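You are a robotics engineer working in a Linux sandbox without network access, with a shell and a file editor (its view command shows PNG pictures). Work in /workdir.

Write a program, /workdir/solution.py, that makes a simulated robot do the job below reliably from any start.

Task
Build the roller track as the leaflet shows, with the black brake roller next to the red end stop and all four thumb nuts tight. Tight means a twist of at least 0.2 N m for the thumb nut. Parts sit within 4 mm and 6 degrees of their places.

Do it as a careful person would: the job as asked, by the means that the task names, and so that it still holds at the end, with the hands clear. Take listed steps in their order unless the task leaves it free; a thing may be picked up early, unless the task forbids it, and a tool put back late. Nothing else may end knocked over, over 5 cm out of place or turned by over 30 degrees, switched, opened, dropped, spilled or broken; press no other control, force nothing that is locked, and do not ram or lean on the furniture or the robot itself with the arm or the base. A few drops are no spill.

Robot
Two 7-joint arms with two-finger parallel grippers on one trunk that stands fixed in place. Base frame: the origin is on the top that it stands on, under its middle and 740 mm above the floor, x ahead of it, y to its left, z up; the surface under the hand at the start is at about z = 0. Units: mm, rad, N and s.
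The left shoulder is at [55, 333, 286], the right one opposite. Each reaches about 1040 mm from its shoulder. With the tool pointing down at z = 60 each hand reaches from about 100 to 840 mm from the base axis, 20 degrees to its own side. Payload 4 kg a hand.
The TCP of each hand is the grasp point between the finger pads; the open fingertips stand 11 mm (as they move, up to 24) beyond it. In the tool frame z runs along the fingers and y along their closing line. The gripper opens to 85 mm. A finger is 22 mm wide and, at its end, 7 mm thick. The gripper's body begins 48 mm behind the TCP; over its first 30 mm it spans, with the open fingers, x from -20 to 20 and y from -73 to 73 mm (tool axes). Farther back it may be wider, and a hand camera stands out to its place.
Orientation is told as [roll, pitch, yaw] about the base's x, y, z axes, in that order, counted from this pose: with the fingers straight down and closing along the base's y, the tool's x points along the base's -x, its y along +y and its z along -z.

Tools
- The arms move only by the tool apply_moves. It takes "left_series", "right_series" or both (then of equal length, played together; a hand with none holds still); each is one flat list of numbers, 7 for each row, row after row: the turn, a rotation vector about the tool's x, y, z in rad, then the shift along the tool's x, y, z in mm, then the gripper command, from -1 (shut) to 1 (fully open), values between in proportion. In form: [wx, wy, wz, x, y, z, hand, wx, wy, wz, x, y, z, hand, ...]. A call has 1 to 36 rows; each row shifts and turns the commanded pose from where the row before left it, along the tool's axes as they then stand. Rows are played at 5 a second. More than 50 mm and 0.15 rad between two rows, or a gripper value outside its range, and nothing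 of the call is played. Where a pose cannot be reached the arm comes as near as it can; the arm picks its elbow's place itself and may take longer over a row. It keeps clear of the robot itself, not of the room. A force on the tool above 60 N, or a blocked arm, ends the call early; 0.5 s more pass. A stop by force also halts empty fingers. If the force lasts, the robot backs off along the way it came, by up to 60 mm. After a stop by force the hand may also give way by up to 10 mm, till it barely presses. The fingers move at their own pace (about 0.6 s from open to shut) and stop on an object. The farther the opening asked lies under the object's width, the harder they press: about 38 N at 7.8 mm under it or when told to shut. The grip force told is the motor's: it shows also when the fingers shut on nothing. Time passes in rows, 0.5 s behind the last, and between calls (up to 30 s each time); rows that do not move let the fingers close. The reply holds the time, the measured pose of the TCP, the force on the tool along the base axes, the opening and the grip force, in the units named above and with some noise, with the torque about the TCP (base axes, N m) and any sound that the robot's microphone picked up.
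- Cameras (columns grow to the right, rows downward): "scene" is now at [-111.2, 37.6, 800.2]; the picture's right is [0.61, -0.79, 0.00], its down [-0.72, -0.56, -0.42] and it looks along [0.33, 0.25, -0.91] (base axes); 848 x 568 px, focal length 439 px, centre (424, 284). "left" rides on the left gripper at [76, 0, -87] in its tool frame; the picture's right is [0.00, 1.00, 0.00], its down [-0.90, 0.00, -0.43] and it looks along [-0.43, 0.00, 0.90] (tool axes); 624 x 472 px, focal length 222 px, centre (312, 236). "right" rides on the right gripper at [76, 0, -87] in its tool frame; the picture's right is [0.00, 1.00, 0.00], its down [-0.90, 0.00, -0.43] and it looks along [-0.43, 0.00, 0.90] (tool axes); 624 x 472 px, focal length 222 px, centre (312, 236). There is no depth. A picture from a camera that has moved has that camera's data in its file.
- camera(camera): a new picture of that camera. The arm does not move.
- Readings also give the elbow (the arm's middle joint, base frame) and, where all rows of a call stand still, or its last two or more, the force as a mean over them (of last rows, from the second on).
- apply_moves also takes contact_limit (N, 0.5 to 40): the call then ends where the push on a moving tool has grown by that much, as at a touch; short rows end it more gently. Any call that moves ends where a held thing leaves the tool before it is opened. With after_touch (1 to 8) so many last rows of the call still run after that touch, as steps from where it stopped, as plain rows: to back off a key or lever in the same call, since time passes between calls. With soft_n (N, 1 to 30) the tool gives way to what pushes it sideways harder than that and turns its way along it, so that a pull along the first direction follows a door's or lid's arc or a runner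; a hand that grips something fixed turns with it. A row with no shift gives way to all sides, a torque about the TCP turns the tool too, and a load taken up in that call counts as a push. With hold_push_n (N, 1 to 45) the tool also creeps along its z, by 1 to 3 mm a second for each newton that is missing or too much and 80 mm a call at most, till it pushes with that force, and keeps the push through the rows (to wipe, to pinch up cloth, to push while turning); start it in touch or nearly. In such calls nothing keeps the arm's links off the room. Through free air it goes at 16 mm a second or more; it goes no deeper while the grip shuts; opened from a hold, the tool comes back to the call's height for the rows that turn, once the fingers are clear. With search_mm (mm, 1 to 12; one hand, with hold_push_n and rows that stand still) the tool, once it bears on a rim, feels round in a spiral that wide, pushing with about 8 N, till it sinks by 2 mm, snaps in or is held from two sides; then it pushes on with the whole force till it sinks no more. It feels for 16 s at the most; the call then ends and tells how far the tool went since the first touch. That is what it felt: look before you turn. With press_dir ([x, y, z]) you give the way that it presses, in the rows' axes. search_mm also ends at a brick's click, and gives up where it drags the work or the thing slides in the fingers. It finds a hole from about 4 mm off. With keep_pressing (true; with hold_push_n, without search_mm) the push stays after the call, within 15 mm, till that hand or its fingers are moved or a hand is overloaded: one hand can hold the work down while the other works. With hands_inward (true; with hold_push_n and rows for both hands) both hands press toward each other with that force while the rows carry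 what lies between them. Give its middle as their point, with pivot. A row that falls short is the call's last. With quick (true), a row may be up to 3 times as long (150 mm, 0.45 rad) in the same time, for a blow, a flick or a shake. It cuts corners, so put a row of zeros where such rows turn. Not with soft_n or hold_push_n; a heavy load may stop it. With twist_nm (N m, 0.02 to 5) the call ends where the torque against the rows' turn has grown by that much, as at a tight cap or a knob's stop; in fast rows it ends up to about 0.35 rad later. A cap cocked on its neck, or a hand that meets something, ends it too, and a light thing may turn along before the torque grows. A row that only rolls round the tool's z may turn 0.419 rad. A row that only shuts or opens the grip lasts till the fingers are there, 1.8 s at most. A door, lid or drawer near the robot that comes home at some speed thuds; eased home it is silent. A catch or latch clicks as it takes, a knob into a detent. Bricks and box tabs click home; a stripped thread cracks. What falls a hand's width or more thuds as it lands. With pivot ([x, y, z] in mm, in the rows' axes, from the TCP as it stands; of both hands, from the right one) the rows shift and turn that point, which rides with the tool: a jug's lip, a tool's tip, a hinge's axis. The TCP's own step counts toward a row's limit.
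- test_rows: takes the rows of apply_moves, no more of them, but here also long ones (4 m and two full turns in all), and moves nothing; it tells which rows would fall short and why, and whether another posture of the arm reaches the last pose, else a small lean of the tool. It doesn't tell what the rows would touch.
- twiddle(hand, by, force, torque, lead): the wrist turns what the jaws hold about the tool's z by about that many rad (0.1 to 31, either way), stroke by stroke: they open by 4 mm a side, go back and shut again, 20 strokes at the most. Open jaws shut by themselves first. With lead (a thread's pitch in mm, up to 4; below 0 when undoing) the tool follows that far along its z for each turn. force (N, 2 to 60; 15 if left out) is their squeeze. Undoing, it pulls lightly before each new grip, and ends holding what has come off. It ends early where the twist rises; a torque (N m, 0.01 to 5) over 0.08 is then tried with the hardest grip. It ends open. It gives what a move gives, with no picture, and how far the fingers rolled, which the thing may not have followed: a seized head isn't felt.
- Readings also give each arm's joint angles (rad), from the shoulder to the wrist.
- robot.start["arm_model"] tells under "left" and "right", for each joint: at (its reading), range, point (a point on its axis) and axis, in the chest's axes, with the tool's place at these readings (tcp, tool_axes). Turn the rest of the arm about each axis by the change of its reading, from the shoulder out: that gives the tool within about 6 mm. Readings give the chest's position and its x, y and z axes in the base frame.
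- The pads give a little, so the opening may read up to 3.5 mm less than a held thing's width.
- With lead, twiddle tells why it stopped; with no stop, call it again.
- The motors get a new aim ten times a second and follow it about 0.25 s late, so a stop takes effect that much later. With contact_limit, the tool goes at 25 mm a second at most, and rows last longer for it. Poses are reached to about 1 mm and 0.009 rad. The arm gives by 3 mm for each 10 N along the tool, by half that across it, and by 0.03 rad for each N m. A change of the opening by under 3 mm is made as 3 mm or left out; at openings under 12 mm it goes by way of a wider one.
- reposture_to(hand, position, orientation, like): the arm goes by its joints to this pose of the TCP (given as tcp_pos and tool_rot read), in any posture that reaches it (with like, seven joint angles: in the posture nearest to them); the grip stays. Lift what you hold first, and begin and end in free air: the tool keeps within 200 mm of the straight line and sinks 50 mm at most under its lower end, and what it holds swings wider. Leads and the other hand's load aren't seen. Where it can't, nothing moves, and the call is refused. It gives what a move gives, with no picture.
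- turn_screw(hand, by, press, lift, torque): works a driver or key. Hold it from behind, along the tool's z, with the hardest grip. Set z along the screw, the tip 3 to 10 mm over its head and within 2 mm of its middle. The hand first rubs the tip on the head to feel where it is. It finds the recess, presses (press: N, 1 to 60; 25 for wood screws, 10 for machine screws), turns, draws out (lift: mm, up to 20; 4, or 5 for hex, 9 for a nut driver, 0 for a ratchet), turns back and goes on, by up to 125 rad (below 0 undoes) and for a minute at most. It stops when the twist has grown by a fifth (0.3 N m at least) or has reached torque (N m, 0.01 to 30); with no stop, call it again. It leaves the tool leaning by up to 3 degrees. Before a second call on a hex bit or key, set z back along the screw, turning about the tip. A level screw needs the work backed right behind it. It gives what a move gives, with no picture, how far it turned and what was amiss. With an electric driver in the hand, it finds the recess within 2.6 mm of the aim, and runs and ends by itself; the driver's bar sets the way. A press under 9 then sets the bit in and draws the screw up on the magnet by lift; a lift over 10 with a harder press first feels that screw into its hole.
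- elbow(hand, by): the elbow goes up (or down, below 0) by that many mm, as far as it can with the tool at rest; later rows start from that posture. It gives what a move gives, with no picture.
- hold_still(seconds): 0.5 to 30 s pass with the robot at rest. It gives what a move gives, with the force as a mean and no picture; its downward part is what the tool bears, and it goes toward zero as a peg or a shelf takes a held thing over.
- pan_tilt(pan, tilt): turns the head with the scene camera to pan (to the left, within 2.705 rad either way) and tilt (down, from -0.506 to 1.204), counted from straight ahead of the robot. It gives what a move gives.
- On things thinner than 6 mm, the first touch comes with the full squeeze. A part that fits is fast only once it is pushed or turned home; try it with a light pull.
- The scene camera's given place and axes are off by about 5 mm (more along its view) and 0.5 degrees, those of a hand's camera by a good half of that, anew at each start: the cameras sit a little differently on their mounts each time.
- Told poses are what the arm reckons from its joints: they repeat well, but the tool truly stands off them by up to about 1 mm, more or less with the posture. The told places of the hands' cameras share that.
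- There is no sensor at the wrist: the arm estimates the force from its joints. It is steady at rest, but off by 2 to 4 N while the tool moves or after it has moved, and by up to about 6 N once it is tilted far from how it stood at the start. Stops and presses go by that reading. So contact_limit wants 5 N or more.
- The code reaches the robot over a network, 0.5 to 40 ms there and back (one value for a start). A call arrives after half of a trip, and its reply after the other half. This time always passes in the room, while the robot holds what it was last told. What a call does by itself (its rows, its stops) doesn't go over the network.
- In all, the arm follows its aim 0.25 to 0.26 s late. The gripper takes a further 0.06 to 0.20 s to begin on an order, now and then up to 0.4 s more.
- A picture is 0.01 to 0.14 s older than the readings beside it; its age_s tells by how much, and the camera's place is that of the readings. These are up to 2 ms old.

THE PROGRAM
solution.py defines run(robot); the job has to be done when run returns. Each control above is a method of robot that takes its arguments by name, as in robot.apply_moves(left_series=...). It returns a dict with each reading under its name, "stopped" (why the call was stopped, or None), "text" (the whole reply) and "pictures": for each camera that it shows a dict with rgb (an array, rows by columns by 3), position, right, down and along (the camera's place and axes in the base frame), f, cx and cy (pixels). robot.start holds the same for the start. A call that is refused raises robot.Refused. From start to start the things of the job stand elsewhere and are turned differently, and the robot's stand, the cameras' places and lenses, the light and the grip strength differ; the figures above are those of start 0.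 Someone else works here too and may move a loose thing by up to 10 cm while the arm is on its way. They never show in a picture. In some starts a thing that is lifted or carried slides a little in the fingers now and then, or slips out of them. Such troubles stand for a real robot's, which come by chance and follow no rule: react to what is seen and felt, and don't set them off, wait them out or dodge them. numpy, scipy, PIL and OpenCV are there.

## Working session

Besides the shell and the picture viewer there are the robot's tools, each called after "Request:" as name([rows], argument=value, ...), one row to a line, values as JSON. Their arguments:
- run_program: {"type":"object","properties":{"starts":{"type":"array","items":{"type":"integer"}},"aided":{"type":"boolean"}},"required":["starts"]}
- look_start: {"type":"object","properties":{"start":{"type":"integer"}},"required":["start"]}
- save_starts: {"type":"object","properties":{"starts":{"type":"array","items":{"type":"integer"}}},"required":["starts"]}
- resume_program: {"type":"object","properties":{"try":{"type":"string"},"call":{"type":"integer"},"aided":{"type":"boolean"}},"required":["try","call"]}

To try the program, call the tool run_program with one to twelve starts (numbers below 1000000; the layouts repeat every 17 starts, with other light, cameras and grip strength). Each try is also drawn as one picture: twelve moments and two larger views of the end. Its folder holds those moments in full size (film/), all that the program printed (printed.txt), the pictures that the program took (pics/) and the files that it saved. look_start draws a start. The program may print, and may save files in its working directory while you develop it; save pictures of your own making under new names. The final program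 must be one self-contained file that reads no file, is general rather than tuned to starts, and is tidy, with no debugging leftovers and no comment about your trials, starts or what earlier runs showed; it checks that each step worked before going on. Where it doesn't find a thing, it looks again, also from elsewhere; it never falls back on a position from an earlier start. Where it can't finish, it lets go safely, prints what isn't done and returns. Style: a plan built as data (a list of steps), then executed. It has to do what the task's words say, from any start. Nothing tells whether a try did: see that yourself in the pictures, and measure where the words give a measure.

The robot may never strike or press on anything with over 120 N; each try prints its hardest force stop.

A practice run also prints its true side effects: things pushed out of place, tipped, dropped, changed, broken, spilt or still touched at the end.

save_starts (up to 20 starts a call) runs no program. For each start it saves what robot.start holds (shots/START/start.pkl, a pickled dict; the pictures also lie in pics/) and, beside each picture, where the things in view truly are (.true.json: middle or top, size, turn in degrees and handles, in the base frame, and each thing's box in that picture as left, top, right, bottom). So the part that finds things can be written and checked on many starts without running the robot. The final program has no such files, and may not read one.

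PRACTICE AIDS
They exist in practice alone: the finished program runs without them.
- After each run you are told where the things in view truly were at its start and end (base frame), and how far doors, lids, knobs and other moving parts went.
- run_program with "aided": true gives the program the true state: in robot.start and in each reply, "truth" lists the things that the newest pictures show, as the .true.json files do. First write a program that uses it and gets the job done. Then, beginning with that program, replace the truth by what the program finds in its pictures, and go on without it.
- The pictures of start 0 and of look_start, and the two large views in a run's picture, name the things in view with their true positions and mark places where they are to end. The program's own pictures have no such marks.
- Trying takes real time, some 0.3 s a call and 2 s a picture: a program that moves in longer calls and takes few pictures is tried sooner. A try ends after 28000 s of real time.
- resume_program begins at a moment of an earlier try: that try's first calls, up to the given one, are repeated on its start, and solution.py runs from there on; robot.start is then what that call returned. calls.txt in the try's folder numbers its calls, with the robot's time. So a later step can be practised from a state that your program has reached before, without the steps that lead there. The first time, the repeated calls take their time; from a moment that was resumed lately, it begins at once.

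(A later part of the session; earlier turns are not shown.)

```bash
cd /workdir && cat lg.sh dev.py dv.py ed.py build.py res.py; ls runs | tail -12
```

```text
#!/bin/bash
# lg.sh run start pattern before after
f=runs/$(printf %03d $1)_start$2/log.txt
grep -v "pic \|^   find.*  \.$" $f | sed "s/{'contact_limit': 12}/CL/; s/the force on the tool changed by as much as was asked.*/TOUCH/; s/; the commanded pose is now the measured one//; s/'press_dir': \[[^]]*\]//; s/  */ /g; s/apply //" | grep -m${6:-1} -B$4 -A$5 -- "$3" | cut -c1-${W:-190}
import pickle as _pk, traceback as _tb, time as _tm
np.set_printoptions(precision=1,suppress=True,linewidth=200)
def p6(T): return np.r_[T[:3,3],1000*turn_vector(T[:3,:3])].round(1)
def p4(T): return None if T is None else np.r_[T[:3,3],np.degrees(heading(T)),np.degrees(np.arcsin(T[2,0]))].round(1)
_LOG=[None]
def log(*a):
    if _LOG[0] is None: _LOG[0]=open('log.txt','w')
    _print(*a,file=_LOG[0],flush=True)
import builtins as _bi
_print=_bi.print
def print(*a): _print(*a);log('PRINT',*a)
class Rec:
    def __init__(s,robot):
        s._r=robot;s.start=robot.start;s.Refused=robot.Refused;s.n=0;s.last=dict(robot.start);s.truth=robot.start.get('truth');s.job=None;s.t=0
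    def __getattr__(s,name):
        def f(**k):
            try: r=getattr(s._r,name)(**k)
            except s.Refused as e:
                log('   REFUSED',name,e);raise
            s.n+=1;s.t=r.get('time_s',s.t)
            if r.get('truth'): s.truth=r['truth']
            if name=='camera':
                d=dict(r['pictures'][k['camera']]);d['st']={a:b for a,b in s.last.items() if a not in('pictures','truth')};d['truth']=r.get('truth');d['cam']=k['camera']
                for a in s.job.arms:
                    if a.name==k['camera']: d['mount']=a.mount;d['load']=a.load and (a.load[0].name,a.load[1])
                d['frame']=s.job.frame
                d.pop('rgb');_pk.dump(d,open(f'c{s.n:04d}.pkl','wb'));log(f'   [{s.n} pic {k["camera"]}]')
            elif name!='test_rows':
                s.last={a:b for a,b in r.items() if a not in('pictures','truth')}
                extra=[l for l in r['text'].split('\n') if not l.startswith(('time_s','left_','right_','chest','head','left joints','right joints'))]
                h='left' if 'left_series' in k else 'right' if 'right_series' in k else k.get('hand','left')
                o={a:b for a,b in k.items() if not a.endswith('series')}
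                log(f'   [{s.n} {name[:5]} {h[0]} {len(k.get(h+"_series",[]))//7} t={s.t}]',o or '',np.array(r[h+'_tcp_pos']),'w',r[h+'_width'],r[h+'_finger_force'],'F',np.array(r[h+'_contact_force']),'Tz',r[h+'_torque'][2],'q',np.array(r[h+'_joint angles'])[[0,1,2,6]],' | '.join(extra))
            elif 'fall short' in r['text']: log('   test',r['text'][:300].replace('\n',' | '))
            return r
        return f
def _wrap(cls,name,show):
    f=getattr(cls,name)
    def g(s,*a,**k):
        r=f(s,*a,**k)
        try: m=show(s,r,*a,**k)
        except Exception as e: m='show failed '+repr(e)
        if m: log('  ',name,m)
        return r
    setattr(cls,name,g)
def _kind(p): return f' FALLEN{np.degrees(p.tipped):.0f}' if p.upright else ''
def _near(J,part,T):
    c=[x for x in (J.robot.truth or []) if x['name']==part.name]
    if not c or T is None: return ''
    x=min(c,key=lambda x:np.linalg.norm(np.array(x['centre'])-T[:3,3]))
    dy=(np.degrees(heading(T))-x['yaw']-(90 if part in(ROLLER,BRAKE,STOP) else 0)+90)%180-90
    return f" err {T[:3,3]-x['centre']}"+('' if part is NUT else f' {dy:.1f}')
_wrap(Job,'find',lambda s,r,part,v:f'{part.name} '+'; '.join(f'{x.quality:.2f}{_kind(x.part)} {p4(x.pose)}{_near(s,part,x.pose)}' for x in r)+' .')
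_wrap(Job,'choose',lambda s,m,pl,g:('none' if pl else '') if m is None else f'{_kind(m.part)} {m.arm.name} {m.cost:.2f} {p4(m.lying)} lean {-np.arcsin(m.grip[0,2]):.1f} off {m.grip[0,3]:.0f} relay {m.relay}')
_ml=Job.measure_load
def _m(s,arm,v,*a):
    part,hold=arm.load;_ml(arm,v,*a);r=arm.load[1];log('   measure_load',p6(r@TOOL4),'change',p6(inverse(hold)@r)[[0,2,4]],_near(s,part,v.tool@r));return r
Job.measure_load=_m
_wrap(Job,'seat_in',lambda s,r,v,st,h:f'{p6(inverse(s.frame@flat_pose(*st.seat))@r)}')
_wrap(Job,'seated',lambda s,r,st,v:f'{st.text} '+('NONE'+_near(s,st.part,s.frame@flat_pose(*st.seat)) if r is None else f'{p6(inverse(s.frame@flat_pose(*st.seat))@r)}'+_near(s,st.part,r)))
_wrap(Job,'calibrate',lambda s,r,st:f'{p4(s.frame)} '+' '.join(str(p6(inverse(MOUNT)@a.mount)) for a in s.arms)+' leaflets '+' '.join(str(p4(l)) for l in s.room.leaflets))
_wrap(Job,'survey',lambda s,r,st:f'{p4(s.frame)} wall {p4(s.room.wall)} leaflets '+' '.join(str(p4(l)) for l in s.room.leaflets))
TOOL4=pose([0,0,0],TOOL_DOWN)
_stroke=Job.stroke
def _s(*a):
    r=_stroke(*a);log(f'   stroke {a[-3]-r[0]:.1f} {"STOP" if r[1] else "feel" if a[-1] else "-"}');return r
Job.stroke=staticmethod(_s)
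_co=Job.carry_out
def _c(s,step):
    s.robot.job=s;i=PLAN.index(step)
    log(f'== {i} {step.text} call {s.robot.n} t={s.robot.t} cpu={_tm.process_time():.0f}')
    _pk.dump(dict(frame=s.frame,room=s.room.__dict__,fitted={PLAN.index(k):v for k,v in s.fitted.items()},arm=s.arm and s.arm.name,
        arms=[dict(mount=a.mount,parked=a.parked,opening=a.opening,aim=a.aim) for a in s.arms],call=s.robot.n),open(f's{i:02d}.pkl','wb'))
    return _co(s,step)
Job.carry_out=_c
_run=run
def run(robot):
    r=Rec(robot)
    try: _run(r)
    except Exception:
        log(_tb.format_exc());_print(_tb.format_exc()[-600:])
    log('END',r.n,r.t)
from sol import *
import pickle,json,time,glob
from mont import mont
np.set_printoptions(precision=2,suppress=True,linewidth=200)
def L(f): return pickle.load(open(f,'rb'))
def LV(f,h,mount=MOUNT):
    c=L(f);return View(c,c['st'][h+'_tcp_pos'],c['st'][h+'_width'],mount)
def draw(v,things,box=None,s=2,grip=False,pts=()):
    im=cv2.resize(np.ascontiguousarray(v.rgb[...,::-1]).astype(np.uint8),None,fx=s,fy=s,interpolation=cv2.INTER_CUBIC)
    for solids,P in things:
        p,n=outline(v,solids,P,v.free,2.5)
        if len(p):
            for q in v.project(apply(P,p)): cv2.circle(im,tuple(np.round((q+.5)*s-.5).astype(int)),0 if s<4 else 1,(255,0,255),-1)
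    for q in pts: cv2.circle(im,tuple(np.round((np.array(q)+.5)*s-.5).astype(int)),1,(0,255,255),-1)
    if grip:
        c,_=cv2.findContours(cv2.resize(v.free,None,fx=s,fy=s,interpolation=0).astype(np.uint8),cv2.RETR_LIST,cv2.CHAIN_APPROX_NONE);cv2.drawContours(im,c,-1,(0,0,255),1)
    if box: im=im[box[1]*s:box[3]*s,box[0]*s:box[2]*s]
    return im
def p6(T): return np.r_[T[:3,3],1000*turn_vector(T[:3,:3])]
import os
def pics(run):
    run=glob.glob(f'runs/{run:03d}_*')[0] if isinstance(run,int) else run
    ks=sorted(glob.glob(run+'/c[0-9]*.pkl'));ps=sorted((p for p in glob.glob(run+'/pics/*.png') if not os.path.basename(p).startswith('000_')),key=lambda p:int(os.path.basename(p).split('_')[0]))
    return {int(os.path.basename(k)[1:5]):(k,p) for k,p in zip(ks,ps[len(ps)-len(ks):])}
def RV(run,n,mounts=None):
    k,p=pics(run)[n];c=L(k);c['rgb']=cv2.imread(p)[...,::-1];h=c['cam']
    if h=='scene': v=View(c)
    else: v=View(c,c['st'][h+'_tcp_pos'],c['st'][h+'_width'],mounts[h] if mounts else c.get('mount',MOUNT))
    v.c=c;return v
def RUN(r,s): return f'runs/{r:03d}_start{s}'
PARTS={p.name:p for p in (ROLLER,BRAKE,STOP,RAIL,NUT)}
def TP(v,part):
    return [flat_pose(*x['centre'],np.radians(x['yaw'])+(np.pi/2 if part in(ROLLER,BRAKE,STOP) else 0)) for x in (v.c['truth'] or []) if x['name']==part.name]
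def save(name,ims,cols=2):
    h=max(i.shape[0] for i in ims);w=max(i.shape[1] for i in ims);rows=-(-len(ims)//cols)
    o=np.zeros((rows*h,cols*w,3),np.uint8)
    for k,i in enumerate(ims):
        if i.ndim==2: i=np.repeat((np.clip(i,0,1)*255).astype(np.uint8)[...,None],3,2)
        o[k//cols*h:k//cols*h+i.shape[0],k%cols*w:k%cols*w+i.shape[1]]=i
    cv2.imwrite('v/'+name+'.png',o)
def crop(m,box,s): return cv2.resize(m[box[1]:box[3],box[0]:box[2]],None,fx=s,fy=s,interpolation=0)
def boxat(v,p,w=80,h=110):
    c=v.project(p).astype(int);x=int(np.clip(c[0]-w,0,v.shape[1]-2*w));y=int(np.clip(c[1]-h,0,v.shape[0]-2*h));return (x,y,x+2*w,y+2*h)
def fit_part(v,part,*a,**k): return fit(v,part.model,*a,**k)
def JOB(run,k):
    S=L(run+f'/s{k:02d}.pkl');J=Job.__new__(Job);J.frame=S['frame'];J.room=Room.__new__(Room);J.room.__dict__.update(S['room']);J.fitted={PLAN[i]:v for i,v in S['fitted'].items()};J.upset=set();return J
def show(ps): return '; '.join(f"{p.quality:.2f} {'F%d '%np.degrees(p.part.tipped) if p.part.upright else ''}{p.pose[:3,3].round()} {np.degrees(heading(p.pose)):.0f}" for p in ps)
def sub(f,a,b,c=1):
    f=f if '/' in f or f.endswith('.py') else __import__('glob').glob(f'src/{f}*')[0]
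    t=open(f).read();assert t.count(a)>=1,(f,a);assert c==0 or t.count(a)==1,('multi',f,a);open(f,'w').write(t.replace(a,b))
import glob,sys
t=''.join(open(f).read() for f in sorted(glob.glob('src/*.py'))).rstrip()+'\n'
open('sol.py','w').write(t)
if len(sys.argv)>1:
    open('solution.py','w').write(t+''.join('\n\n'+open(f).read() for f in sys.argv[1:] if f!='final'))
"""res.py RUN START K [exp.py]: solution.py that resumes at plan step K"""
import sys,pickle,base64,zlib,subprocess,numpy as np,glob
r,s,k=map(int,sys.argv[1:4]);run=f'runs/{r:03d}_start{s}'
S=pickle.load(open(f'{run}/s{k:02d}.pkl','rb'));S['room']['bare']=(S['room']['bare']*255).astype(np.uint8)
st=pickle.load(open(f'shots/{s%17}/start.pkl','rb'))
pic={}
for f in sorted(glob.glob(run+'/c[0-9]*.pkl'))[:12]:
    c=pickle.load(open(f,'rb'))
    if c['cam']!='scene': pic[c['cam']]=({a:c[a] for a in ('position','right','down','along','f','cx','cy')},c['st'][c['cam']+'_tcp_pos'])
S['pic']=pic;S['arm_model']=st['arm_model'];S['k']=k
def plain(x):
    if isinstance(x,np.ndarray): return ('ND',x.tobytes(),str(x.dtype),x.shape)
    if isinstance(x,dict): return {a:plain(b) for a,b in x.items()}
    if isinstance(x,(list,tuple)): return [plain(b) for b in x]
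    return x.item() if isinstance(x,np.generic) else x
blob=base64.b64encode(zlib.compress(pickle.dumps(plain(S)))).decode()
open('_res.py','w').write(f'''import base64,zlib
def _un(x):
    if isinstance(x,tuple): return np.frombuffer(x[1],x[2]).reshape(x[3]).copy()
    if isinstance(x,dict): return {{a:_un(b) for a,b in x.items()}}
    return [_un(b) for b in x] if isinstance(x,list) else x
_S=_un(_pk.loads(zlib.decompress(base64.b64decode("{blob}"))))
def _run(r):
    r.start=dict(r.start);r.start['arm_model']=_S['arm_model']
    if 'left_tcp_pos' not in r.start: r.start.update(r.hold_still(seconds=0.5))
    r.start['pictures']={{h:dict(p,rgb=np.zeros((472,624,3))) for h,(p,t) in _S['pic'].items()}}
    job=Job(r);r.job=job
    for a,d in zip(job.arms,_S['arms']):
        a.mount,a.parked,a.opening=d['mount'],d['parked'],d['opening'];a.first_view=View(r.start['pictures'][a.name],_S['pic'][a.name][1],85)
        if a.name==_S['arm']: job.arm=a
    job.frame=_S['frame'];job.room.__dict__.update(_S['room']);job.room.bare=job.room.bare.astype(np.float32)/255
    job.fitted={{PLAN[i]:v for i,v in _S['fitted'].items()}}
    job.keep(job.arm.look());job.upset={{PLAN[_S['k']].part}}
    if 'experiment' in globals(): return experiment(job)
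    for step in PLAN[_S['k']:]:
        if not job.carry_out(step): print('FAILED',step.text);break
''')
subprocess.run(['python3','build.py','dev.py','_res.py']+sys.argv[4:]);print('resume at call',S['call'])
027_start16
028_start16
029_start17
029_start18
029_start21
029_start22
029_start24
029_start26
029_start36
029_start37
029_start47
029_start48
```

```bash
cd /workdir && sed -n 305,466p src/60_job.py
```

```text
        on_bar = (x < BAR_END + 4) & (np.abs(y - BAR_Y) < 14) & (z < BAR_TOP)
        links = grid((-12, 0, 12), (-half - 28, -half - 14, half + 14, half + 28), [tip - 46])
        x, y, z = np.abs(ride(inverse(self.frame) @ tools, links)).T
        on_stud = (np.hypot(x - STUD_X, y - STUD_Y) < 12) & (z < STUD_TOP + 5)
        return (beside & ~self.room.is_bare(pads)).mean(1) + 1.5 * on_bar.any(0) + on_stud.any(0)

    def moves(self, part, lying, goal, turns=None):
        """All ways to take a part to a goal or to one of its turns, the best first."""
        turns = part.turns if turns is None else turns
        moves = []
        for arm, (grip, awkward) in product(self.arms, part.grips):
            empty, loaded = hand_spheres(part.opening), loaded_spheres(part, inverse(grip))
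            picks, puts = lying @ part.turns @ grip, goal @ turns @ grip
            costs = []
            for tools, placed, spheres in ((picks, lying, empty), (puts, goal, loaded)):
                high = raised(tools, lifted(part, placed)[2, 3] - placed[2, 3])
                costs.append(np.maximum(effort(arm, self.room, tools, empty), effort(arm, self.room, high, spheres)))
            costs[0] += self.distance_cost(arm, picks) + self.crowding(part, lying, picks)
            for failed in self.failed:
                change = np.abs(inverse(failed.lying @ failed.grip) @ picks - np.eye(4))
                costs[0] += 0.7 * (failed.arm is arm) * (change[:, :3] < [0.15, 0.15, 0.15, 12]).all((1, 2))
            carry = row_count(arm.polar(picks)[:, None], arm.polar(puts)) / 40
            total = costs[0][:, None] + costs[1] + carry + awkward
            i, j = np.unravel_index(total.argmin(), total.shape)
            if np.isfinite(total[i, j]):
                moves.append(Move(total[i, j], arm, part, lying @ part.turns[i], goal @ turns[j], grip))
        return sorted(moves, key=lambda move: move.cost)

    def free_spots(self, part, near, yaws):
        """Places on the bare mat where a part can be laid down, the nearest first."""
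        length, width, height = part.half
        footprint = grid(np.arange(-length - 30, length + 31, 6), np.arange(-width - 28, width + 29, 6), [0])
        centres = TABLE.points[::8, ::8].reshape(-1, 3)
        centres = centres[np.linalg.norm(centres - near * [1, 1, 0], axis=1).argsort()]
        for centre, yaw in product(centres[self.room.is_bare(centres)], yaws):
            spot = flat_pose(*centre[:2], height, yaw)
            points = apply(spot, footprint)
            beside_frame = (np.abs(apply(inverse(self.frame), points))[:, :2] > [BAR_END + 5, BAR_Y + 20]).any(1)
            if beside_frame.all() and self.room.is_bare(points).all() and self.room.distance(points).min() > 30:
                yield spot

    def relays(self, part, lying, goal):
        """Ways to a spot on the table from which the part can go on to the goal."""
        yaws = [0.0] if part is NUT else [heading(lying), heading(goal), heading(goal) + ACROSS]
        middle = np.mean([arm.shoulder for arm in self.arms], 0) + [300, 0, 0]
        moves = []
        for spot in islice(self.free_spots(part, middle, yaws), 0, 90, 3):
            there, onward = self.moves(part, lying, spot), self.moves(part, spot, goal)
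            if there and onward:
                moves.append(replace(there[0], cost=there[0].cost + onward[0].cost + 1, relay=True))
        return sorted(moves, key=lambda move: move.cost)

    def exchanges(self, part, lying, _):
        """Ways to take a fallen part to where the other hand can take it by its top."""
        moves = []
        for x, z, yaw, swing in product((270, 330, 390), (140, 200, 280), (0, np.pi), (0, -0.4, 0.4)):
            meeting = flat_pose(x, 0, z, yaw + swing) @ nudge([0, 0, 0, -np.pi / 4, 0, 0])
            for move in self.moves(part, lying, meeting):
                far_end = flat_pose(0, 0, 0, np.pi * (move.grip[0, 3] < 0))
                taking = ON_SIDE @ far_end @ part.upright.grip(part.offsets[0], 0)
                cost = sum(effort(arm, self.room, meeting @ grip @ [np.eye(4), STAND_OFF], hand_spheres(part.opening))
                           for arm, grip in ((move.arm, move.grip), (self.other(move.arm), taking))).max()
                if move.arm.side * np.cos(yaw) > 0 and np.isfinite(cost):
                    moves.append(replace(move, cost=move.cost + 5 * cost, taking=taking))
        return moves

    def rightings(self, part, lying, _):
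        """Ways to set a fallen nut down again, turned toward upright."""
        moves = []
        for spot in islice(self.free_spots(part, lying[:3, 3], [0.0]), 0, 40, 8):
            for yaw in np.arange(0, 2 * np.pi, np.pi / 3):
                goal = flat_pose(*spot[:2, 3], 12, yaw) @ pitched(-min(part.tipped, 1.25))
                for move in self.moves(part, lying, goal, turns=part.turns[:1]):
                    overhang = self.room.overhang(move.lying @ move.grip) + self.room.overhang(goal @ move.grip)
                    moves.append(replace(move, cost=move.cost + 3 * overhang, relay=True))
        return moves

    def choose(self, pieces, goal):
        """The best move that the robot can make with any of the pieces. What lies on the frame comes first."""
        for usual in (self.moves, self.relays):
            moves = []
            for piece in pieces:
                part = piece.part
                ways = self.rightings if part.tipped else self.exchanges if part.upright else usual
                bonus = 3 * piece.quality + 5 * self.on_frame(piece.pose, part.half[0])
                moves += [replace(move, cost=move.cost - bonus) for move in ways(part, piece.pose, goal)]
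            for move in sorted(moves, key=lambda move: move.cost)[:12]:
                self.use(move.arm)
                pick, put = (lifted(move.part, placed) @ move.grip for placed in (move.lying, move.goal))
                if move.arm.can_pass([pick, move.lying @ move.grip, pick, put, move.goal @ move.grip]) and (
                        move.taking is None or self.other(move.arm).can_pass([move.goal @ move.taking], later=True)):
                    self.move = move
                    return move
        return None

    # ------------------------------------------------------------ handling parts

    def approach(self, part, goal):
        """Bring a hand over a part, and measure the part from there."""
        pictures, fresh = self.pictures(), None
        for _ in range(30):
            view = fresh or next(pictures, None)
            if view is None:
                break
            pieces = self.find(part, view)
            if view is fresh:
                pieces = [piece for piece in pieces if piece.is_at(move.lying)] or pieces
            move = self.choose(pieces, goal)
            if move is None:
                fresh = None
                continue
            arm, kind = move.arm, move.part
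            over = above(move.lying @ move.grip, kind.opening)
            for older in self.views:
                older.outdated.append(move.lying)
            if view is fresh and apart(arm.aim, over) < 25 and angle_between(arm.aim, over) < 0.3:
                return move
            arm.opening = kind.opening
            self.travel(arm, over)
            fresh = self.look(arm, part in self.upset or self.on_frame(move.lying, kind.half[0]))
        raise Trouble(f"no {part.name} found within reach")

    def sidestep(self, part, lying):
        """How far the fingers keep off a roller's middle, to pass a close neighbour."""
        if part not in ROLLERS:
            return 0.0
        others = [apply(inverse(lying), piece.pose[:3, 3]) for kind in ROLLERS for piece in self.find(kind, self.views[0])]
        return -1.6 * np.sign(sum(np.sign(y) for x, y, _ in others if abs(x) < 60 and 20 < abs(y) < 41))

    def pick(self, move):
        """Grip a part, and see where along it the fingers have closed."""
        arm, part = move.arm, move.part
        grip = move.lying @ flat_pose(0, self.sidestep(part, move.lying), 0) @ move.grip
        arm.settle(raised(grip, part.half[2] - part.tip_level + 12), 0.9 if part in ROLLERS else 1.8)
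        arm.reach_down(grip[2, 3])
        arm.grip(0)
        if not arm.holds(part):
            raise Trouble(f"the fingers did not get the {part.name}")
        hold = inverse(move.grip) @ flat_pose(*apply(inverse(arm.tool @ inverse(move.grip)), move.lying[:3, 3]) * [1, 0, 1])
        arm.load = part, hold
        self.measure_load(arm, arm.look(), [1.5, 0.4, 0.3, 0.002, 0.004, 0.003])

    @staticmethod
    def measure_load(arm, view, spread=(1.0, 0.4, 1.5, 0.003, 0.02, 0.003)):
        """Update how the part sits in the fingers. A large slide or turn needs clear evidence."""
        part, hold = arm.load
        expected = view.tool @ hold
        best, share = fit(view, part.model, expected, spread, (5, 3, 2, 2))
        guesses = [] if NUT in (part, part.upright) else [slid(view, part, expected, 45)]
        if share < 0.5:
            guesses += [expected @ nudge([slide, 0, drop, 0, tilt, 0])
                        for slide, drop, tilt in product((0, -8, 8), (0, -6), (0, -0.15, 0.15))]
        for guess in guesses:
            placed, other = fit(view, part.model, guess, [4, 0.4, 3, 0.003, 0.05, 0.003], (10, 6, 3, 2))
            if other > share + 0.12 or np.linalg.norm((guess - expected)[:3, 3]) > 8 and other > share + 0.02:
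                best, share = placed, other
        if share < 0.3:
            raise Trouble(f"the {part.name} is not in the fingers as it should be")
        arm.load = part, inverse(view.tool) @ best

    def insert(self, step, move):
        """Carry the part over its seat, measure both in one picture, and set it in."""
```

```bash
cd /workdir && cat src/10_base.py src/15_shapes.py src/50_arm.py
```

```text
"""Build the roller track: rollers, brake roller, end stop, guide rails and thumb nuts.

The frame is found in the pictures and serves to calibrate each hand's camera. Each part is then
measured where it lies, again in the fingers, and once more in its place. Units: mm, rad, N.
"""
from collections import deque
from contextlib import suppress
from dataclasses import dataclass, replace
from functools import cached_property
from itertools import groupby, islice, product

import cv2
import numpy as np
from scipy.sparse.csgraph import dijkstra
from scipy.spatial.transform import Rotation

HANDS = ("left", "right")
UP = np.array([0.0, 0.0, 1.0])
TOOL_DOWN = np.diag([-1.0, 1.0, -1.0])


class Trouble(Exception):
    """A step did not work out."""


# ---------------------------------------------------------------- poses

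def turn(vector):
    return cv2.Rodrigues(np.asarray(vector, float))[0]


def turn_vector(matrix):
    return Rotation.from_matrix(matrix).as_rotvec()


def wrap(angle):
    return (angle + np.pi) % (2 * np.pi) - np.pi


def pose(position, rotation=np.eye(3)):
    matrix = np.eye(4)
    matrix[:3, :3], matrix[:3, 3] = rotation, position
    return matrix


def flat_pose(x, y, z, yaw=0.0):
    return pose([x, y, z], turn(UP * yaw))


def pitched(angle):
    return pose([0, 0, 0], turn([0, angle, 0]))


def tool_pose(x, y, z, yaw, lean=0.0):
    """Fingers down. The camera's side is opposite to yaw; lean swings it over the fingers."""
    return pose([x, y, z], turn(UP * yaw) @ turn([0, lean, 0]) @ TOOL_DOWN)


def inverse(matrix):
    return pose(-matrix[:3, :3].T @ matrix[:3, 3], matrix[:3, :3].T)


def apply(matrix, points):
    return np.asarray(points, float) @ matrix[:3, :3].T + matrix[:3, 3]


def nudge(step):
    """The pose of a shift and a turn, given as six numbers."""
    return pose(step[:3], turn(step[3:6]))


def raised(matrix, by):
    return pose(UP * by) @ matrix


def heading(matrix):
    """Direction of the pose's x axis in plan."""
    return np.arctan2(matrix[1, 0], matrix[0, 0])


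def tool_yaw(matrix):
    return np.arctan2(-matrix[..., 0, 1], matrix[..., 1, 1])


def apart(a, b):
    """Distance of two poses in plan."""
    return np.hypot(*(a[:2, 3] - b[:2, 3]))


def angle_between(a, b):
    return np.linalg.norm(turn_vector(a[:3, :3].T @ b[:3, :3]))


def ride(poses, points):
    """The points as each of several poses carries them."""
    return points @ np.swapaxes(poses[:, :3, :3], 1, 2) + poses[:, None, :3, 3]


# ---------------------------------------------------------------- the kit (mm)

def box(x0, x1, y0, y1, z0, z1):
    return np.array([[x, y, z] for x in (x0, x1) for y in (y0, y1) for z in (z0, z1)], float)


def rod(radius, start, end, axis):
    """Corners of a cylinder along the x (0) or z (2) axis."""
    angles = np.linspace(0, 2 * np.pi, 32, endpoint=False)
    rim = radius * np.stack([np.cos(angles), np.sin(angles)], 1)
    return np.vstack([np.insert(rim, axis, at, 1) for at in (start, end)])


def grid(xs, ys, zs):
    return np.array([[x, y, z] for x in xs for y in ys for z in zs], float)


# The frame's x runs toward the end stop; its origin is on the table.
BAR_Y, BAR_TOP, BAR_END = 69.0, 40.0, 169.5
SLOTS = (-125.0, -75.0, -25.0, 25.0, 75.0, 115.0)
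STUD_X, STUD_Y, STUD_TOP = 152.0, 68.0, 62.0
STUDS = [(x, y) for x in (-STUD_X, STUD_X) for y in (-STUD_Y, STUD_Y)]
TEETH = list(zip([-BAR_END] + [x + 5.2 for x in SLOTS], [x - 5.2 for x in SLOTS] + [BAR_END]))
FRAME_TOPS = [box(x0, x1, y - 10, y + 10, BAR_TOP, BAR_TOP)[::2]
              for x0, x1 in TEETH for y in (-BAR_Y, BAR_Y)]


def frame_model(_):
    return [("metal", FRAME_TOPS, [])]


def stud_model(_):
    shank = np.vstack([rod(2.8, 50, STUD_TOP - 3, 2), rod(1.4, STUD_TOP, STUD_TOP, 2)])
    return [("neutral", [shank], [rod(4, 48, 48, 2)])]


@dataclass(frozen=True, eq=False)
class Part:
    """A kind of part in one way of lying. Its origin is its middle, its x runs along it and its z is up."""
    name: str
    colour: str
    solids: list         # what shows of it in that colour
    half: tuple          # half length, width and height of its body
    levels: tuple        # heights of its middle where it may lie: first on the table, then on the frame
    held_width: float
    opening: float       # of the fingers on their way to it
    tip_level: float     # of the fingertips when they hold it
    offsets: tuple = (0,)    # of the grip along it, toward the hand's camera; the first is the best
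    leans: tuple = (0.0, -0.2, 0.2, -0.4, 0.4)
    symmetry: int = 2        # equal positions in a full turn
    upright: "Part" = None   # if it has fallen over: the kind that it is
    tipped: float = 0.0      # rad by which a nut has fallen over, about its y

    def model(self, eye):
        """(colour, solids, solids that hide them) for a camera at eye, in the part's axes."""
        if self is NUT:
            return [(self.colour, self.solids, [rod(13.4, -8, -4, 2)]), ("brass", [rod(5.55, 8, 8, 2)], [])]
        if self.tipped and apply(pitched(-self.tipped), eye)[2] > 0.4 * np.linalg.norm(eye):
            return [(self.colour, self.solids, []), ("brass", [apply(pitched(self.tipped), rod(5.55, 5, 5, 2))], [])]
        if self in ROLLERS and abs(eye[0]) > self.half[0] + 2:
            face = [rod(14, *[np.copysign(self.half[0], eye[0])] * 2, 0)]
            return [(self.colour, self.solids, face), ("not_" + self.colour, face, [])]
        return [(self.colour, self.solids, [])]

    @cached_property
    def body(self):
        _, width, height = self.half
        return self.solids + [rod(width, -height, height, 2)] * (self is NUT)

    @cached_property
    def spheres(self):
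        """Rows of x, y, z and radius that cover it."""
        length = 0 if NUT in (self, self.upright) else max(self.half[0] - 8, 62)
        return np.array([[x, 0, 0, max(self.half[1:])] for x in np.linspace(-length, length, int(length / 12) + 2)])

    @cached_property
    def turns(self):
        return np.array([flat_pose(0, 0, 0, 2 * np.pi * k / self.symmetry) for k in range(self.symmetry)])

    def grip(self, offset, lean):
        """The tool's pose in the part's axes."""
        return (tool_pose(-offset, 0, self.tip_level + 6 + 9 * abs(np.sin(lean)), 0, lean)
                @ flat_pose(0, 0, 6 - finger_tip(self.held_width)))

    @cached_property
    def grips(self):
        """All grips that differ, each with its cost."""
        return [(flat_pose(0, 0, 0, yaw) @ self.grip(offset, lean), 0.5 * rank + 2.5 * abs(lean))
                for rank, offset in enumerate(self.offsets) for lean in self.leans
                for yaw in ((0, np.pi) if self.symmetry == 1 else (0,))]


def on_its_side(part, offset):
    """A long part that has fallen over; the fingers take it by its top and its foot."""
    length, width, height = part.half
    return Part(part.name, part.colour, [apply(ON_SIDE, solid) for solid in part.solids], (length, height, width),
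                (width, BAR_TOP + width), 2 * height - 0.5, 2 * height + 14, 2 - width, (offset,),
                symmetry=1, upright=part)


def tipped_nut(angle, level):
    """A nut that has fallen over; its origin is the middle of its knurled wheel, at that level."""
    solids = [apply(pitched(angle), solid) for solid in (rod(13.3, -5, 5, 2), rod(7.5, -11, -5, 2))]
    return replace(NUT, colour="dark", solids=solids, half=(13, 13, level), levels=(level, 40 + level), opening=40,
                   tip_level=max(1.5 - level, -9), leans=(-0.3, -0.45, 0.7), upright=NUT, tipped=angle)


ON_SIDE = nudge([0, 0, 0, np.pi / 2, 0, 0])
ROLLER = Part("track roller", "blue", [rod(13.9, -53.6, 53.6, 0)], (53.6, 14, 14), (20, 32, 48), 28, 33.5, -8)
BRAKE = replace(ROLLER, name="brake roller", colour="black")
ROLLERS = (ROLLER, BRAKE)
STOP = Part("end stop", "red", [box(-55.3, 55.3, -8, 8, -26, 24.7), box(-72, 72, -4, 4, -14, -1.3)],
            (55, 8, 26), (26, 40, 56), 16, 28, 3)
RAIL = Part("guide rail", "yellow",
            [box(-165.3, 165.3, -10.5, 10.5, -16, -8.2), box(-107.6, 107.6, -5.5, 5.5, -9, 15.5)],
            (165, 10, 16), (16, 56, 72), 12, 24, -4, offsets=(55, 78, 30))
NUT = Part("thumb nut", "nut", [rod(13.4, 8, 8, 2)], (13, 13, 8), (8, 48, 62), 26, 36, -4, symmetry=16)
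UPSIDE_DOWN = tipped_nut(np.pi, 5)
FALLEN = [on_its_side(STOP, 30), on_its_side(RAIL, 55), UPSIDE_DOWN, replace(tipped_nut(np.pi / 2, 13.3), symmetry=1)]

# The hand camera in the tool's axes, as it is meant to be mounted.
MOUNT = pose([76.2, 0, -86.5], turn([0, -0.4448, 0]) @ turn([0, 0, np.pi / 2]))
UPPER_ARM, FOREARM, WRIST = 420.8, 314.3, 309.5    # from the shoulder to the elbow, to the wrist, to the TCP


def finger_tip(width):
    """How far the fingertips stand beyond the TCP."""
    return np.sqrt(57.5 ** 2 - (width / 2 - 5.7) ** 2) - 33


def gripper_solids(width):
    half, tip = width / 2, finger_tip(width)
    solids = [box(-38, 38, -22, 22, -80, -66), box(-30, 30, -38, 38, -80, -64)]
    for side in (-1, 1):
        def link(x, y0, y1, z0, z1):
            return box(-x, x, side * y0, side * y1, z0, z1)
        solids += [link(11.5, half - 0.5, half + 8, tip - 38, tip + 0.5),
                   np.vstack([link(14, half, half + 12, tip - 34, tip - 30),
                              link(14, half, half + 32, tip - 57, tip - 46)]),
                   np.vstack([link(20, half, half + 14, tip - 46, tip - 39), link(20, 6, 22, -78, -76)]),
                   np.vstack([link(14, half + 10, half + 32, tip - 57, tip - 46), link(14, 25, 69, -88, -66)])]
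    return solids


def hand_spheres(width):
    """Rows of x, y, z and radius that cover the gripper, its camera and the wrist."""
    half, tip = width / 2, finger_tip(width)
    rows = [[0, 0, -z, 47] for z in range(100, 320, 40)] + [[80, 0, -97, 28], [48, 0, -112, 30]]
    for side in (-1, 1):
        rows += [[0, side * (half + 4), tip - 9, 12], [0, side * (half + 4), tip - 28, 12],
                 [0, side * (half + 15), tip - 51, 19], [0, side * 46, -76, 23], [45, side * 18, -165, 34]]
    return np.array(rows, float)


# ---------------------------------------------------------------- arms

def between(a, b, step=40.0, angle=0.13):
    """Poses along the straight way from a to b, without a."""
    spin = turn_vector(a[:3, :3].T @ b[:3, :3])
    shift = b[:3, 3] - a[:3, 3]
    count = int(max(1, np.ceil(np.linalg.norm(shift) / step), np.ceil(np.linalg.norm(spin) / angle)))
    return [pose(a[:3, 3] + shift * k / count, a[:3, :3] @ turn(spin * k / count)) for k in range(1, count + 1)]


def row_count(a, b):
    """How many rows lead from one polar place to another; see Arm.polar."""
    radius, bearing, z, spin, roll, pitch = np.moveaxis(b - a, -1, 0)
    shift = np.sqrt(radius ** 2 + (bearing * np.maximum(a[..., 0], b[..., 0])) ** 2 + z ** 2)
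    return np.maximum(shift / 45, np.sqrt((bearing + spin) ** 2 + roll ** 2 + pitch ** 2) / 0.135)


def polar_line(a, b, density=1.0):
    return np.linspace(a, b, int(np.ceil(row_count(a, b) * density + 1e-6)) + 1)[1:]


class Arm:
    """One arm: its commanded pose, its readings and its camera."""

    def __init__(self, robot, name, readings):
        self.robot, self.name, self.readings = robot, name, readings
        self.side = 1 if name == "left" else -1
        axis = np.array([*robot.start["arm_model"][name]["point"][0][:2], 0.0])
        self.shoulder = axis + robot.start["chest position"]
        self.aim, self.opening, self.mount = self.tool, 85.0, MOUNT
        self.first_view = View(robot.start["pictures"][name], self.reading("tcp_pos"), self.width)
        self.load = None      # (part, its pose in the tool's axes)
        self.parked = False

    def reading(self, key):
        return self.readings[f"{self.name}_{key}"]

    @property
    def tool(self):
        rotation = Rotation.from_euler("xyz", self.reading("tool_rot")).as_matrix()
        return pose(self.reading("tcp_pos"), rotation @ TOOL_DOWN)

    @property
    def width(self):
        return self.reading("width")

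    @property
    def spheres(self):
        if self.load is None:
            return hand_spheres(self.opening)
        return loaded_spheres(*self.load)

    def holds(self, part):
        return abs(self.width - part.held_width) < 3.5 and self.reading("finger_force") > 8

    def series(self, poses, start, openings=None):
        rows = []
        for goal, opening in zip(poses, openings or [self.opening] * len(poses)):
            step = inverse(start) @ goal
            rows += [*turn_vector(step[:3, :3]), *step[:3, 3], np.clip(opening / 42.5 - 1, -1, 1)]
            start = goal
        return {f"{self.name}_series": [float(value) for value in rows]}

    def play(self, poses, openings=None, **options):
        """Pass through the poses, one a row. Returns why the arm stopped early, if it did."""
        for first in range(0, len(poses), 36):
            rows = slice(first, first + 36)
            series = self.series(poses[rows], self.aim, openings and openings[rows])
            self.readings.update(self.robot.apply_moves(**series, **options))
            self.aim, last = self.tool, poses[rows][-1]
            if self.readings["stopped"]:
                return self.readings["stopped"]
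            if "out of reach" in self.readings["text"]:
                if np.linalg.norm((self.aim - last)[:3, 3]) > 15 or angle_between(self.aim, last) > 0.1:
                    return "out of reach"
            elif "hold_push_n" not in options:
                self.aim = last
        return None

    def follow(self, poses):
        """Move through free air."""
        stopped = self.play(poses)
        if stopped:
            raise Trouble(stopped)

    def line(self, goal, step=30.0):
        self.follow(between(self.aim, goal, step))

    def ease(self, goal):
        """Move gently, until the hand meets something."""
        return self.play(between(self.aim, goal, 5.0), contact_limit=12)

    def lower(self, z):
        return self.ease(raised(self.aim, z - self.tool[2, 3]))

    def is_caught(self):
        """Pull the load up gently, to feel whether something holds it."""
        return bool(self.ease(raised(self.aim, 12)))

    def sink(self, z):
        """Lower the load to a height; where it meets a rim, press and feel round for the way in."""
        self.lower(z - 2)
        for search in ({}, {"search_mm": 4}):
            if self.tool[2, 3] > z + 3 and self.holds(self.load[0]):
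                self.play([self.aim] * 4, hold_push_n=8, press_dir=(-self.aim[2, :3]).tolist(), **search)
        return self.tool[2, 3] - z

    def reach_down(self, z):
        """Lower the open fingers to a height. Where they wedge beside a neighbour, they spread to make room."""
        for _ in range(3):
            self.lower(z)
            if self.tool[2, 3] < z + 3:
                return
            self.play([self.aim] * 2, [self.opening + 6, self.opening])
        raise Trouble("the fingers came down on something")

    def grip(self, opening):
        self.opening = opening
        self.play([self.aim])

    def settle(self, goal, near, points=((-20, 0, 20), (20, 0, 20))):
        """Go to a pose in free air until points that ride on the tool are near enough in plan."""
        self.line(goal)
        for attempt in range(7):
            off = np.linalg.norm((apply(self.tool, points) - apply(goal, points))[:, :2], axis=1).max()
            if off < near * (1 + attempt / 6):
                return
            target = self.aim @ inverse(self.tool) @ goal    # the joints only answer to steps of some size
            self.follow(between(self.aim, target @ nudge([0, 0, -3, 0.015, 0.015, 0.025])) + [target] * 2)
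        if off > 3:
            raise Trouble("the hand did not come to its place")

    def look(self):
        picture = self.robot.camera(camera=self.name)["pictures"][self.name]
        return View(picture, self.reading("tcp_pos"), self.width, self.mount)

    def sees(self, tools, points):
        """For each tool pose, the share of the points that the hand's camera would show."""
        view = self.first_view
        local = ride(np.linalg.inv(tools @ self.mount), points)
        return view.sample(view.free, view.project(local, np.eye(4))).mean(1)

    # Around its shoulder the hand is placed by radius, bearing, height, yaw from the bearing, and two tilts.
    def polar(self, tools):
        x, y = (tools[:, :2, 3] - self.shoulder[:2]).T
        bearing, yaw = np.arctan2(y, x), tool_yaw(tools)
        tilt = turn_vector(Rotation.from_rotvec(np.outer(-yaw, UP)).as_matrix() @ tools[:, :3, :3] @ TOOL_DOWN)
        return np.column_stack([np.hypot(x, y), bearing, tools[:, 2, 3], (yaw - bearing) % (2 * np.pi), tilt[:, :2]])

    def polar_now(self):
        place = self.polar(self.aim[None])[0]
        by_wrist = np.pi - self.side * self.reading("joint angles")[6]
        place[3] = by_wrist + wrap(place[3] - by_wrist)
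        return place

    def from_polar(self, places):
        radius, bearing, z, spin, roll, pitch = np.asarray(places, float).T
        rotation = Rotation.from_rotvec(np.outer(bearing + spin, UP)) \
            * Rotation.from_rotvec(np.column_stack([roll, pitch, 0 * z]))
        tools = np.tile(np.eye(4), (len(z), 1, 1))
        tools[:, :3, :3] = rotation.as_matrix() @ TOOL_DOWN
        tools[:, :2, 3] = self.shoulder[:2] + np.column_stack([np.cos(bearing), np.sin(bearing)]) * radius[:, None]
        tools[:, 2, 3] = z
        return tools

    def unwind(self):
        """Bring the joints back to their usual posture, high over the table."""
        self.play(between(self.aim, raised(self.aim, max(0, 380 - self.aim[2, 3]))))
        bearing = self.polar_now()[1]
        tool = self.from_polar([[380, bearing, 400, np.pi, 0, 0]])[0]
        self.readings.update(self.robot.reposture_to(
            hand=self.name, position=tool[:3, 3].tolist(), orientation=[0.0, 0.0, float(tool_yaw(tool))],
            like=[float(-self.side * bearing), 0.3, 0.0, 1.3, 0.0, 1.5, 0.0]))
        self.aim = self.tool

    def leeway(self, tools):
        """How far each pose lies within the arm's range: one or more is comfortable, below zero is out."""
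        wrist = tools[:, :3, 3] - WRIST * tools[:, :3, 2] - self.shoulder
        to_other_arm = np.hypot(wrist[:, 0], wrist[:, 1] + 2 * self.shoulder[1])
        reach, bearing = np.linalg.norm(wrist, axis=1), np.arctan2(wrist[:, 1], wrist[:, 0])
        spin = (tool_yaw(tools) - bearing) % (2 * np.pi)
        upright = np.arctan2(np.hypot(*wrist[:, :2].T), wrist[:, 2]) - np.arccos(np.minimum(
            (UPPER_ARM ** 2 + reach ** 2 - FOREARM ** 2) / (2 * UPPER_ARM * reach), 1))
        return np.min([np.maximum(upright / 0.2, 0.1), (reach - 256) / 60, (724 - reach) / 60,
                       (np.hypot(*wrist[:, :2].T) - 160) / 60, (to_other_arm - 175) / 70,
                       (np.pi - 0.2 - np.abs(spin - np.pi)) / 0.6, (2.7 - np.abs(bearing)) / 0.3], 0)

    def can_pass(self, poses, later=False):
        """Ask the robot whether the hand can go through these poses; later, the other arm will be elsewhere."""
        places = np.vstack([self.polar_now(), self.polar(np.array(poses))])
        way = np.vstack([polar_line(a, b, 0.3) for a, b in zip(places, places[1:])])[:36]
        try:
            text = self.robot.test_rows(**self.series(self.from_polar(way), self.aim))["text"]
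        except self.robot.Refused:
            return True
        return "fall short" not in text or later and "the other arm" in text


# ---------------------------------------------------------------- ways and grips

def loaded_spheres(part, hold):
    return np.vstack([hand_spheres(part.held_width), np.column_stack([apply(hold, part.spheres[:, :3]), part.spheres[:, 3]])])


def effort(arm, room, tools, spheres):
    """Cost of each pose: zero where it is easy, infinite where it is out of reach or touches something tall."""
    leeway, gap = arm.leeway(tools), room.clearance(tools, spheres)
    body = spheres[spheres[:, 2] < -70]
    gap[(ride(tools, body[:, :3])[..., 2] - body[:, 3]).min(1) < 12] = 0    # it would come too near the table
    cost = ramp(leeway, 1, 0) ** 2 + 2 * ramp(gap, 40, 0) ** 2
    return np.where((leeway > 0) & (gap > 4), cost, np.inf)


def route(arm, room, start, goal):
    """Poses along a short, low way between two polar places that keeps clear of everything tall."""
    ends, spheres = np.array([start, goal]), arm.spheres
    gaps, leeway = room.clearance(arm.from_polar(ends), spheres), arm.leeway(arm.from_polar(ends)).min()

    def allowed(places):
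        tools = arm.from_polar(places)
        needed = np.minimum((gaps + 6 * row_count(places[:, None], ends)).min(1), 30) - 2
        return (room.clearance(tools, spheres) > needed) & (arm.leeway(tools) > min(leeway, 0) - 0.05)

    random = np.random.default_rng(0)
    for count in (0, 80, 400):
        vias = start + random.random((count, 6)) * (goal - start)
        vias += random.normal(size=(count, 6)) * [80, 0.25, 0, 0.6, 0, 0]
        vias[::3, 0] = random.uniform(165, 300, len(vias[::3]))
        vias[:, 2] += random.exponential(count / 4, count) * (random.random(count) < 0.5)
        vias = vias[(np.abs(vias[:, 3] - np.pi) < np.pi) & (vias[:, 2] < 430)]
        nodes = np.vstack([ends, vias[allowed(vias)]]) if count else ends
        costs = row_count(nodes[:, None], nodes) + 1.5 + (nodes[:, None, 2] + nodes[:, 2] - ends[:, 2].sum()).clip(0) / 60
        clear = set()
        for _ in range(4 * count + 1):
            lengths, after = dijkstra(costs, indices=1, return_predecessors=True)
            if np.isinf(lengths[0]):
                break
            legs = [(0, after[0])]
            while legs[-1][1] != 1:
                legs.append((legs[-1][1], after[legs[-1][1]]))
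            for i, j in set(legs) - clear:
                if allowed(polar_line(nodes[i], nodes[j], 2)).all():
                    clear.add((i, j))
                else:
                    costs[i, j] = costs[j, i] = np.inf
            if clear.issuperset(legs):
                return list(arm.from_polar(np.vstack([polar_line(nodes[i], nodes[j]) for i, j in legs])))
    raise Trouble("no clear way for the arm")
```

```bash
cd /workdir && ./lg.sh 29 36 "did not get the nut" 6 2 2; echo ------; ./lg.sh 29 22 "did not get the nut" 6 2; echo -----; ./lg.sh 29 22 "is not tight" 12 2;  echo -----; ./lg.sh 29 48 "did not get the nut" 5 1
```

```text
 stroke 3.0 -
 [222 l 24 t=356.5] [237.4 420.8 81. ] w 25.7 41.7 F [3.9 1.8 1.5] Tz -0.26 q [-1.3 0.5 -0.3 -0.5] 
 [223 l 22 t=362.0] [236.7 422.2 80.5] w 24.8 42.0 F [-2.1 38.2 -5.9] Tz 0.08 q [-0.4 0.5 -0.6 -0. ] 
 [224 l 1 t=363.5] [236.9 422.3 80.5] w 36.0 0.0 F [1.1 0.5 0.1] Tz 0.02 q [-0.4 0.5 -0.6 -0. ] 
 stroke 3.0 -
 [225 l 24 t=369.8] [241.5 411.1 81.1] w 20.7 41.5 F [ 5.3 -2.4 2.5] Tz -0.03 q [-1.3 0.5 -0.3 -0.6] 
PRINT tighten thumb nut 1: the fingers did not get the nut
 [226 l 1 t=371.9] [241.8 410.5 81.1] w 34.3 0.0 F [0.8 2.2 1.3] Tz -0.09 q [-1.3 0.5 -0.3 -0.6] 
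 [227 l 2 t=373.0] [239.6 414.6 115.8] w 34.3 0.1 F [-0.7 3. -0.4] Tz -0.14 q [-1.3 0.3 -0.3 -0.6] 
--
 stroke 3.0 -
 [238 l 23 t=406.5] [232.9 436.1 81.4] w 25.2 41.4 F [4.6 1.6 0.9] Tz -0.06 q [-1.2 0.5 -0.3 -0.6] 
 [239 l 20 t=411.2] [246.1 411. 80.7] w 24.8 42.0 F [ 9.3 -25. 0.6] Tz 0.23 q [-0.4 0.5 -0.6 0. ] 
 [240 l 1 t=412.7] [246.1 411. 80.7] w 36.0 0.0 F [2. 0. 0.8] Tz 0.11 q [-0.4 0.5 -0.6 0. ] 
 stroke 2.7 -
 [241 l 19 t=417.7] [231.5 451.7 82.7] w 0.0 31.4 F [-1.3 18.4 2.5] Tz -0.07 q [-1.1 0.5 -0.2 -0.5] 
PRINT tighten thumb nut 1: the fingers did not get the nut
 [242 l 1 t=419.8] [231.6 452.7 82.7] w 34.0 0.0 F [1.8 1.2 0.4] Tz 0.0 q [-1.1 0.5 -0.2 -0.5] 
 [243 l 2 t=421.3] [230. 440.7 116.6] w 34.0 0.0 F [-0.2 -0.5 0.1] Tz -0.11 q [-1.1 0.4 -0.3 -0.5] 
------
 stroke 2.0 feel
 [298 l 7 t=549.6] [320.9 581.8 76.7] w 25.2 25.0 F [13.7 2.6 0.9] Tz 0.07 q [0.1 1.4 1.8 0.3] 
 [299 l 15 t=554.5] {'twist_nm': 0.28} [328.1 570.7 76.4] w 24.8 25.1 F [ 26.9 -15.9 3.9] Tz 0.03 q [0.1 1.1 1.6 2.2] 
 [300 l 1 t=556.0] [328.2 570.6 76.4] w 36.0 0.1 F [-2.2 1.7 2. ] Tz -0.08 q [0.1 1.1 1.6 2.2] 
 stroke 2.0 feel
 [301 l 3 t=557.9] [301.9 582.8 76.3] w 0.0 14.9 F [-16.8 -0.7 3.4] Tz -0.05 q [0.1 1.1 1.6 2.2] 
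PRINT tighten thumb nut 2: the fingers did not get the nut
 [302 l 1 t=559.6] [301.6 583. 76.3] w 34.0 0.0 F [-3.2 0.8 2.3] Tz -0.01 q [0.1 1.1 1.6 2.2] 
 [303 l 2 t=560.8] [310. 582. 111.3] w 34.0 0.1 F [-2.2 -0.4 1.2] Tz 0.01 q [0.1 1.1 1.7 2.2] 
-----
 [302 l 1 t=559.6] [301.6 583. 76.3] w 34.0 0.0 F [-3.2 0.8 2.3] Tz -0.01 q [0.1 1.1 1.6 2.2] 
 [303 l 2 t=560.8] [310. 582. 111.3] w 34.0 0.1 F [-2.2 -0.4 1.2] Tz 0.01 q [0.1 1.1 1.7 2.2] 
 seated tighten thumb nut 2 [ 0.9 0.6 -3.9 0. 0. 0. ] err [ 0.7 -0.2 2.1]
 [305 l 1 t=562.6] [310.8 581.5 99.9] w 36.8 0.0 F [-3.1 0.9 2.5] Tz -0.01 q [0.1 1.1 1.6 2.2] 
 [306 l 3 t=563.9] [323.6 571.9 101.1] w 36.8 0.1 F [-0.3 2.1 2. ] Tz 0.0 q [0.2 1.1 1.6 2.2] 
 [307 l 5 t=565.6] CL [322.8 573. 75.7] w 36.8 0.1 F [-1.8 2. 1. ] Tz 0.05 q [0.1 1.1 1.6 2.2] 
 [308 l 3 t=567.7] [323. 572. 77.4] w 25.6 25.1 F [-2. 3.2 1.2] Tz 0.0 q [0.1 1.1 1.6 2.2] 
 [309 l 1 t=568.7] [323.1 571.9 77.1] w 25.6 24.8 F [-1.7 0.9 0.8] Tz 0.19 q [0.1 0.9 1.4 2.5] 
 [310 l 1 t=569.8] [323.5 571. 77. ] w 36.0 0.0 F [-2.1 -1.1 0.1] Tz -0.11 q [0.1 0.9 1.4 2.5] 
 stroke 0.4 -
 [311 l 1 t=570.7] [323.5 571.2 77. ] w 36.0 0.2 F [-1.9 -1.1 0.4] Tz -0.12 q [0.1 0.9 1.4 2.5] 
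 [312 l 2 t=571.9] [323.3 571.2 112. ] w 36.0 0.0 F [-1.9 0.2 -0.3] Tz -0.04 q [0.1 0.9 1.5 2.4] 
PRINT tighten thumb nut 2: the nut is not tight
 [314 l 1 t=573.3] [323.2 571.3 111.8] w 42.8 0.1 F [-1.8 0.2 -0.3] Tz -0.04 q [0.1 0.9 1.5 2.4] 
 [315 l 2 t=574.4] [322.9 570.7 146.8] w 42.8 0.0 F [-2.4 2.1 0.7] Tz 0.03 q [0.2 0.8 1.5 2.4] 
-----
 [456 r 8 t=878.5] [ 465.3 -208.8 78.6] w 25.9 30.3 F [ 9.5 -6.4 0.4] Tz 0.16 q [-0.4 0.9 -1. 0.2] 
 [457 r 15 t=882.2] {'twist_nm': 0.28} [ 468. -223. 78.3] w 25.0 29.9 F [ 13.9 -28.4 0.3] Tz 0.09 q [-0.1 0.6 -0.5 -1.4] 
 [458 r 1 t=883.7] [ 468. -223. 78.3] w 35.8 0.0 F [0. 0.5 0.3] Tz -0.05 q [-0.1 0.6 -0.5 -1.4] 
 stroke 2.0 feel
 [459 r 7 t=886.8] [ 453. -195.5 75.3] w 0.0 24.1 F [-0.8 5.1 -2.4] Tz -0.01 q [-0.4 1. -1.2 0. ] 
PRINT tighten thumb nut 4: the fingers did not get the nut
 [460 r 1 t=888.5] [ 458.7 -194. 75.9] w 34.9 0.0 F [12.2 2.9 -2.5] Tz 0.0 q [-0.4 1. -1.2 0. ] 
```

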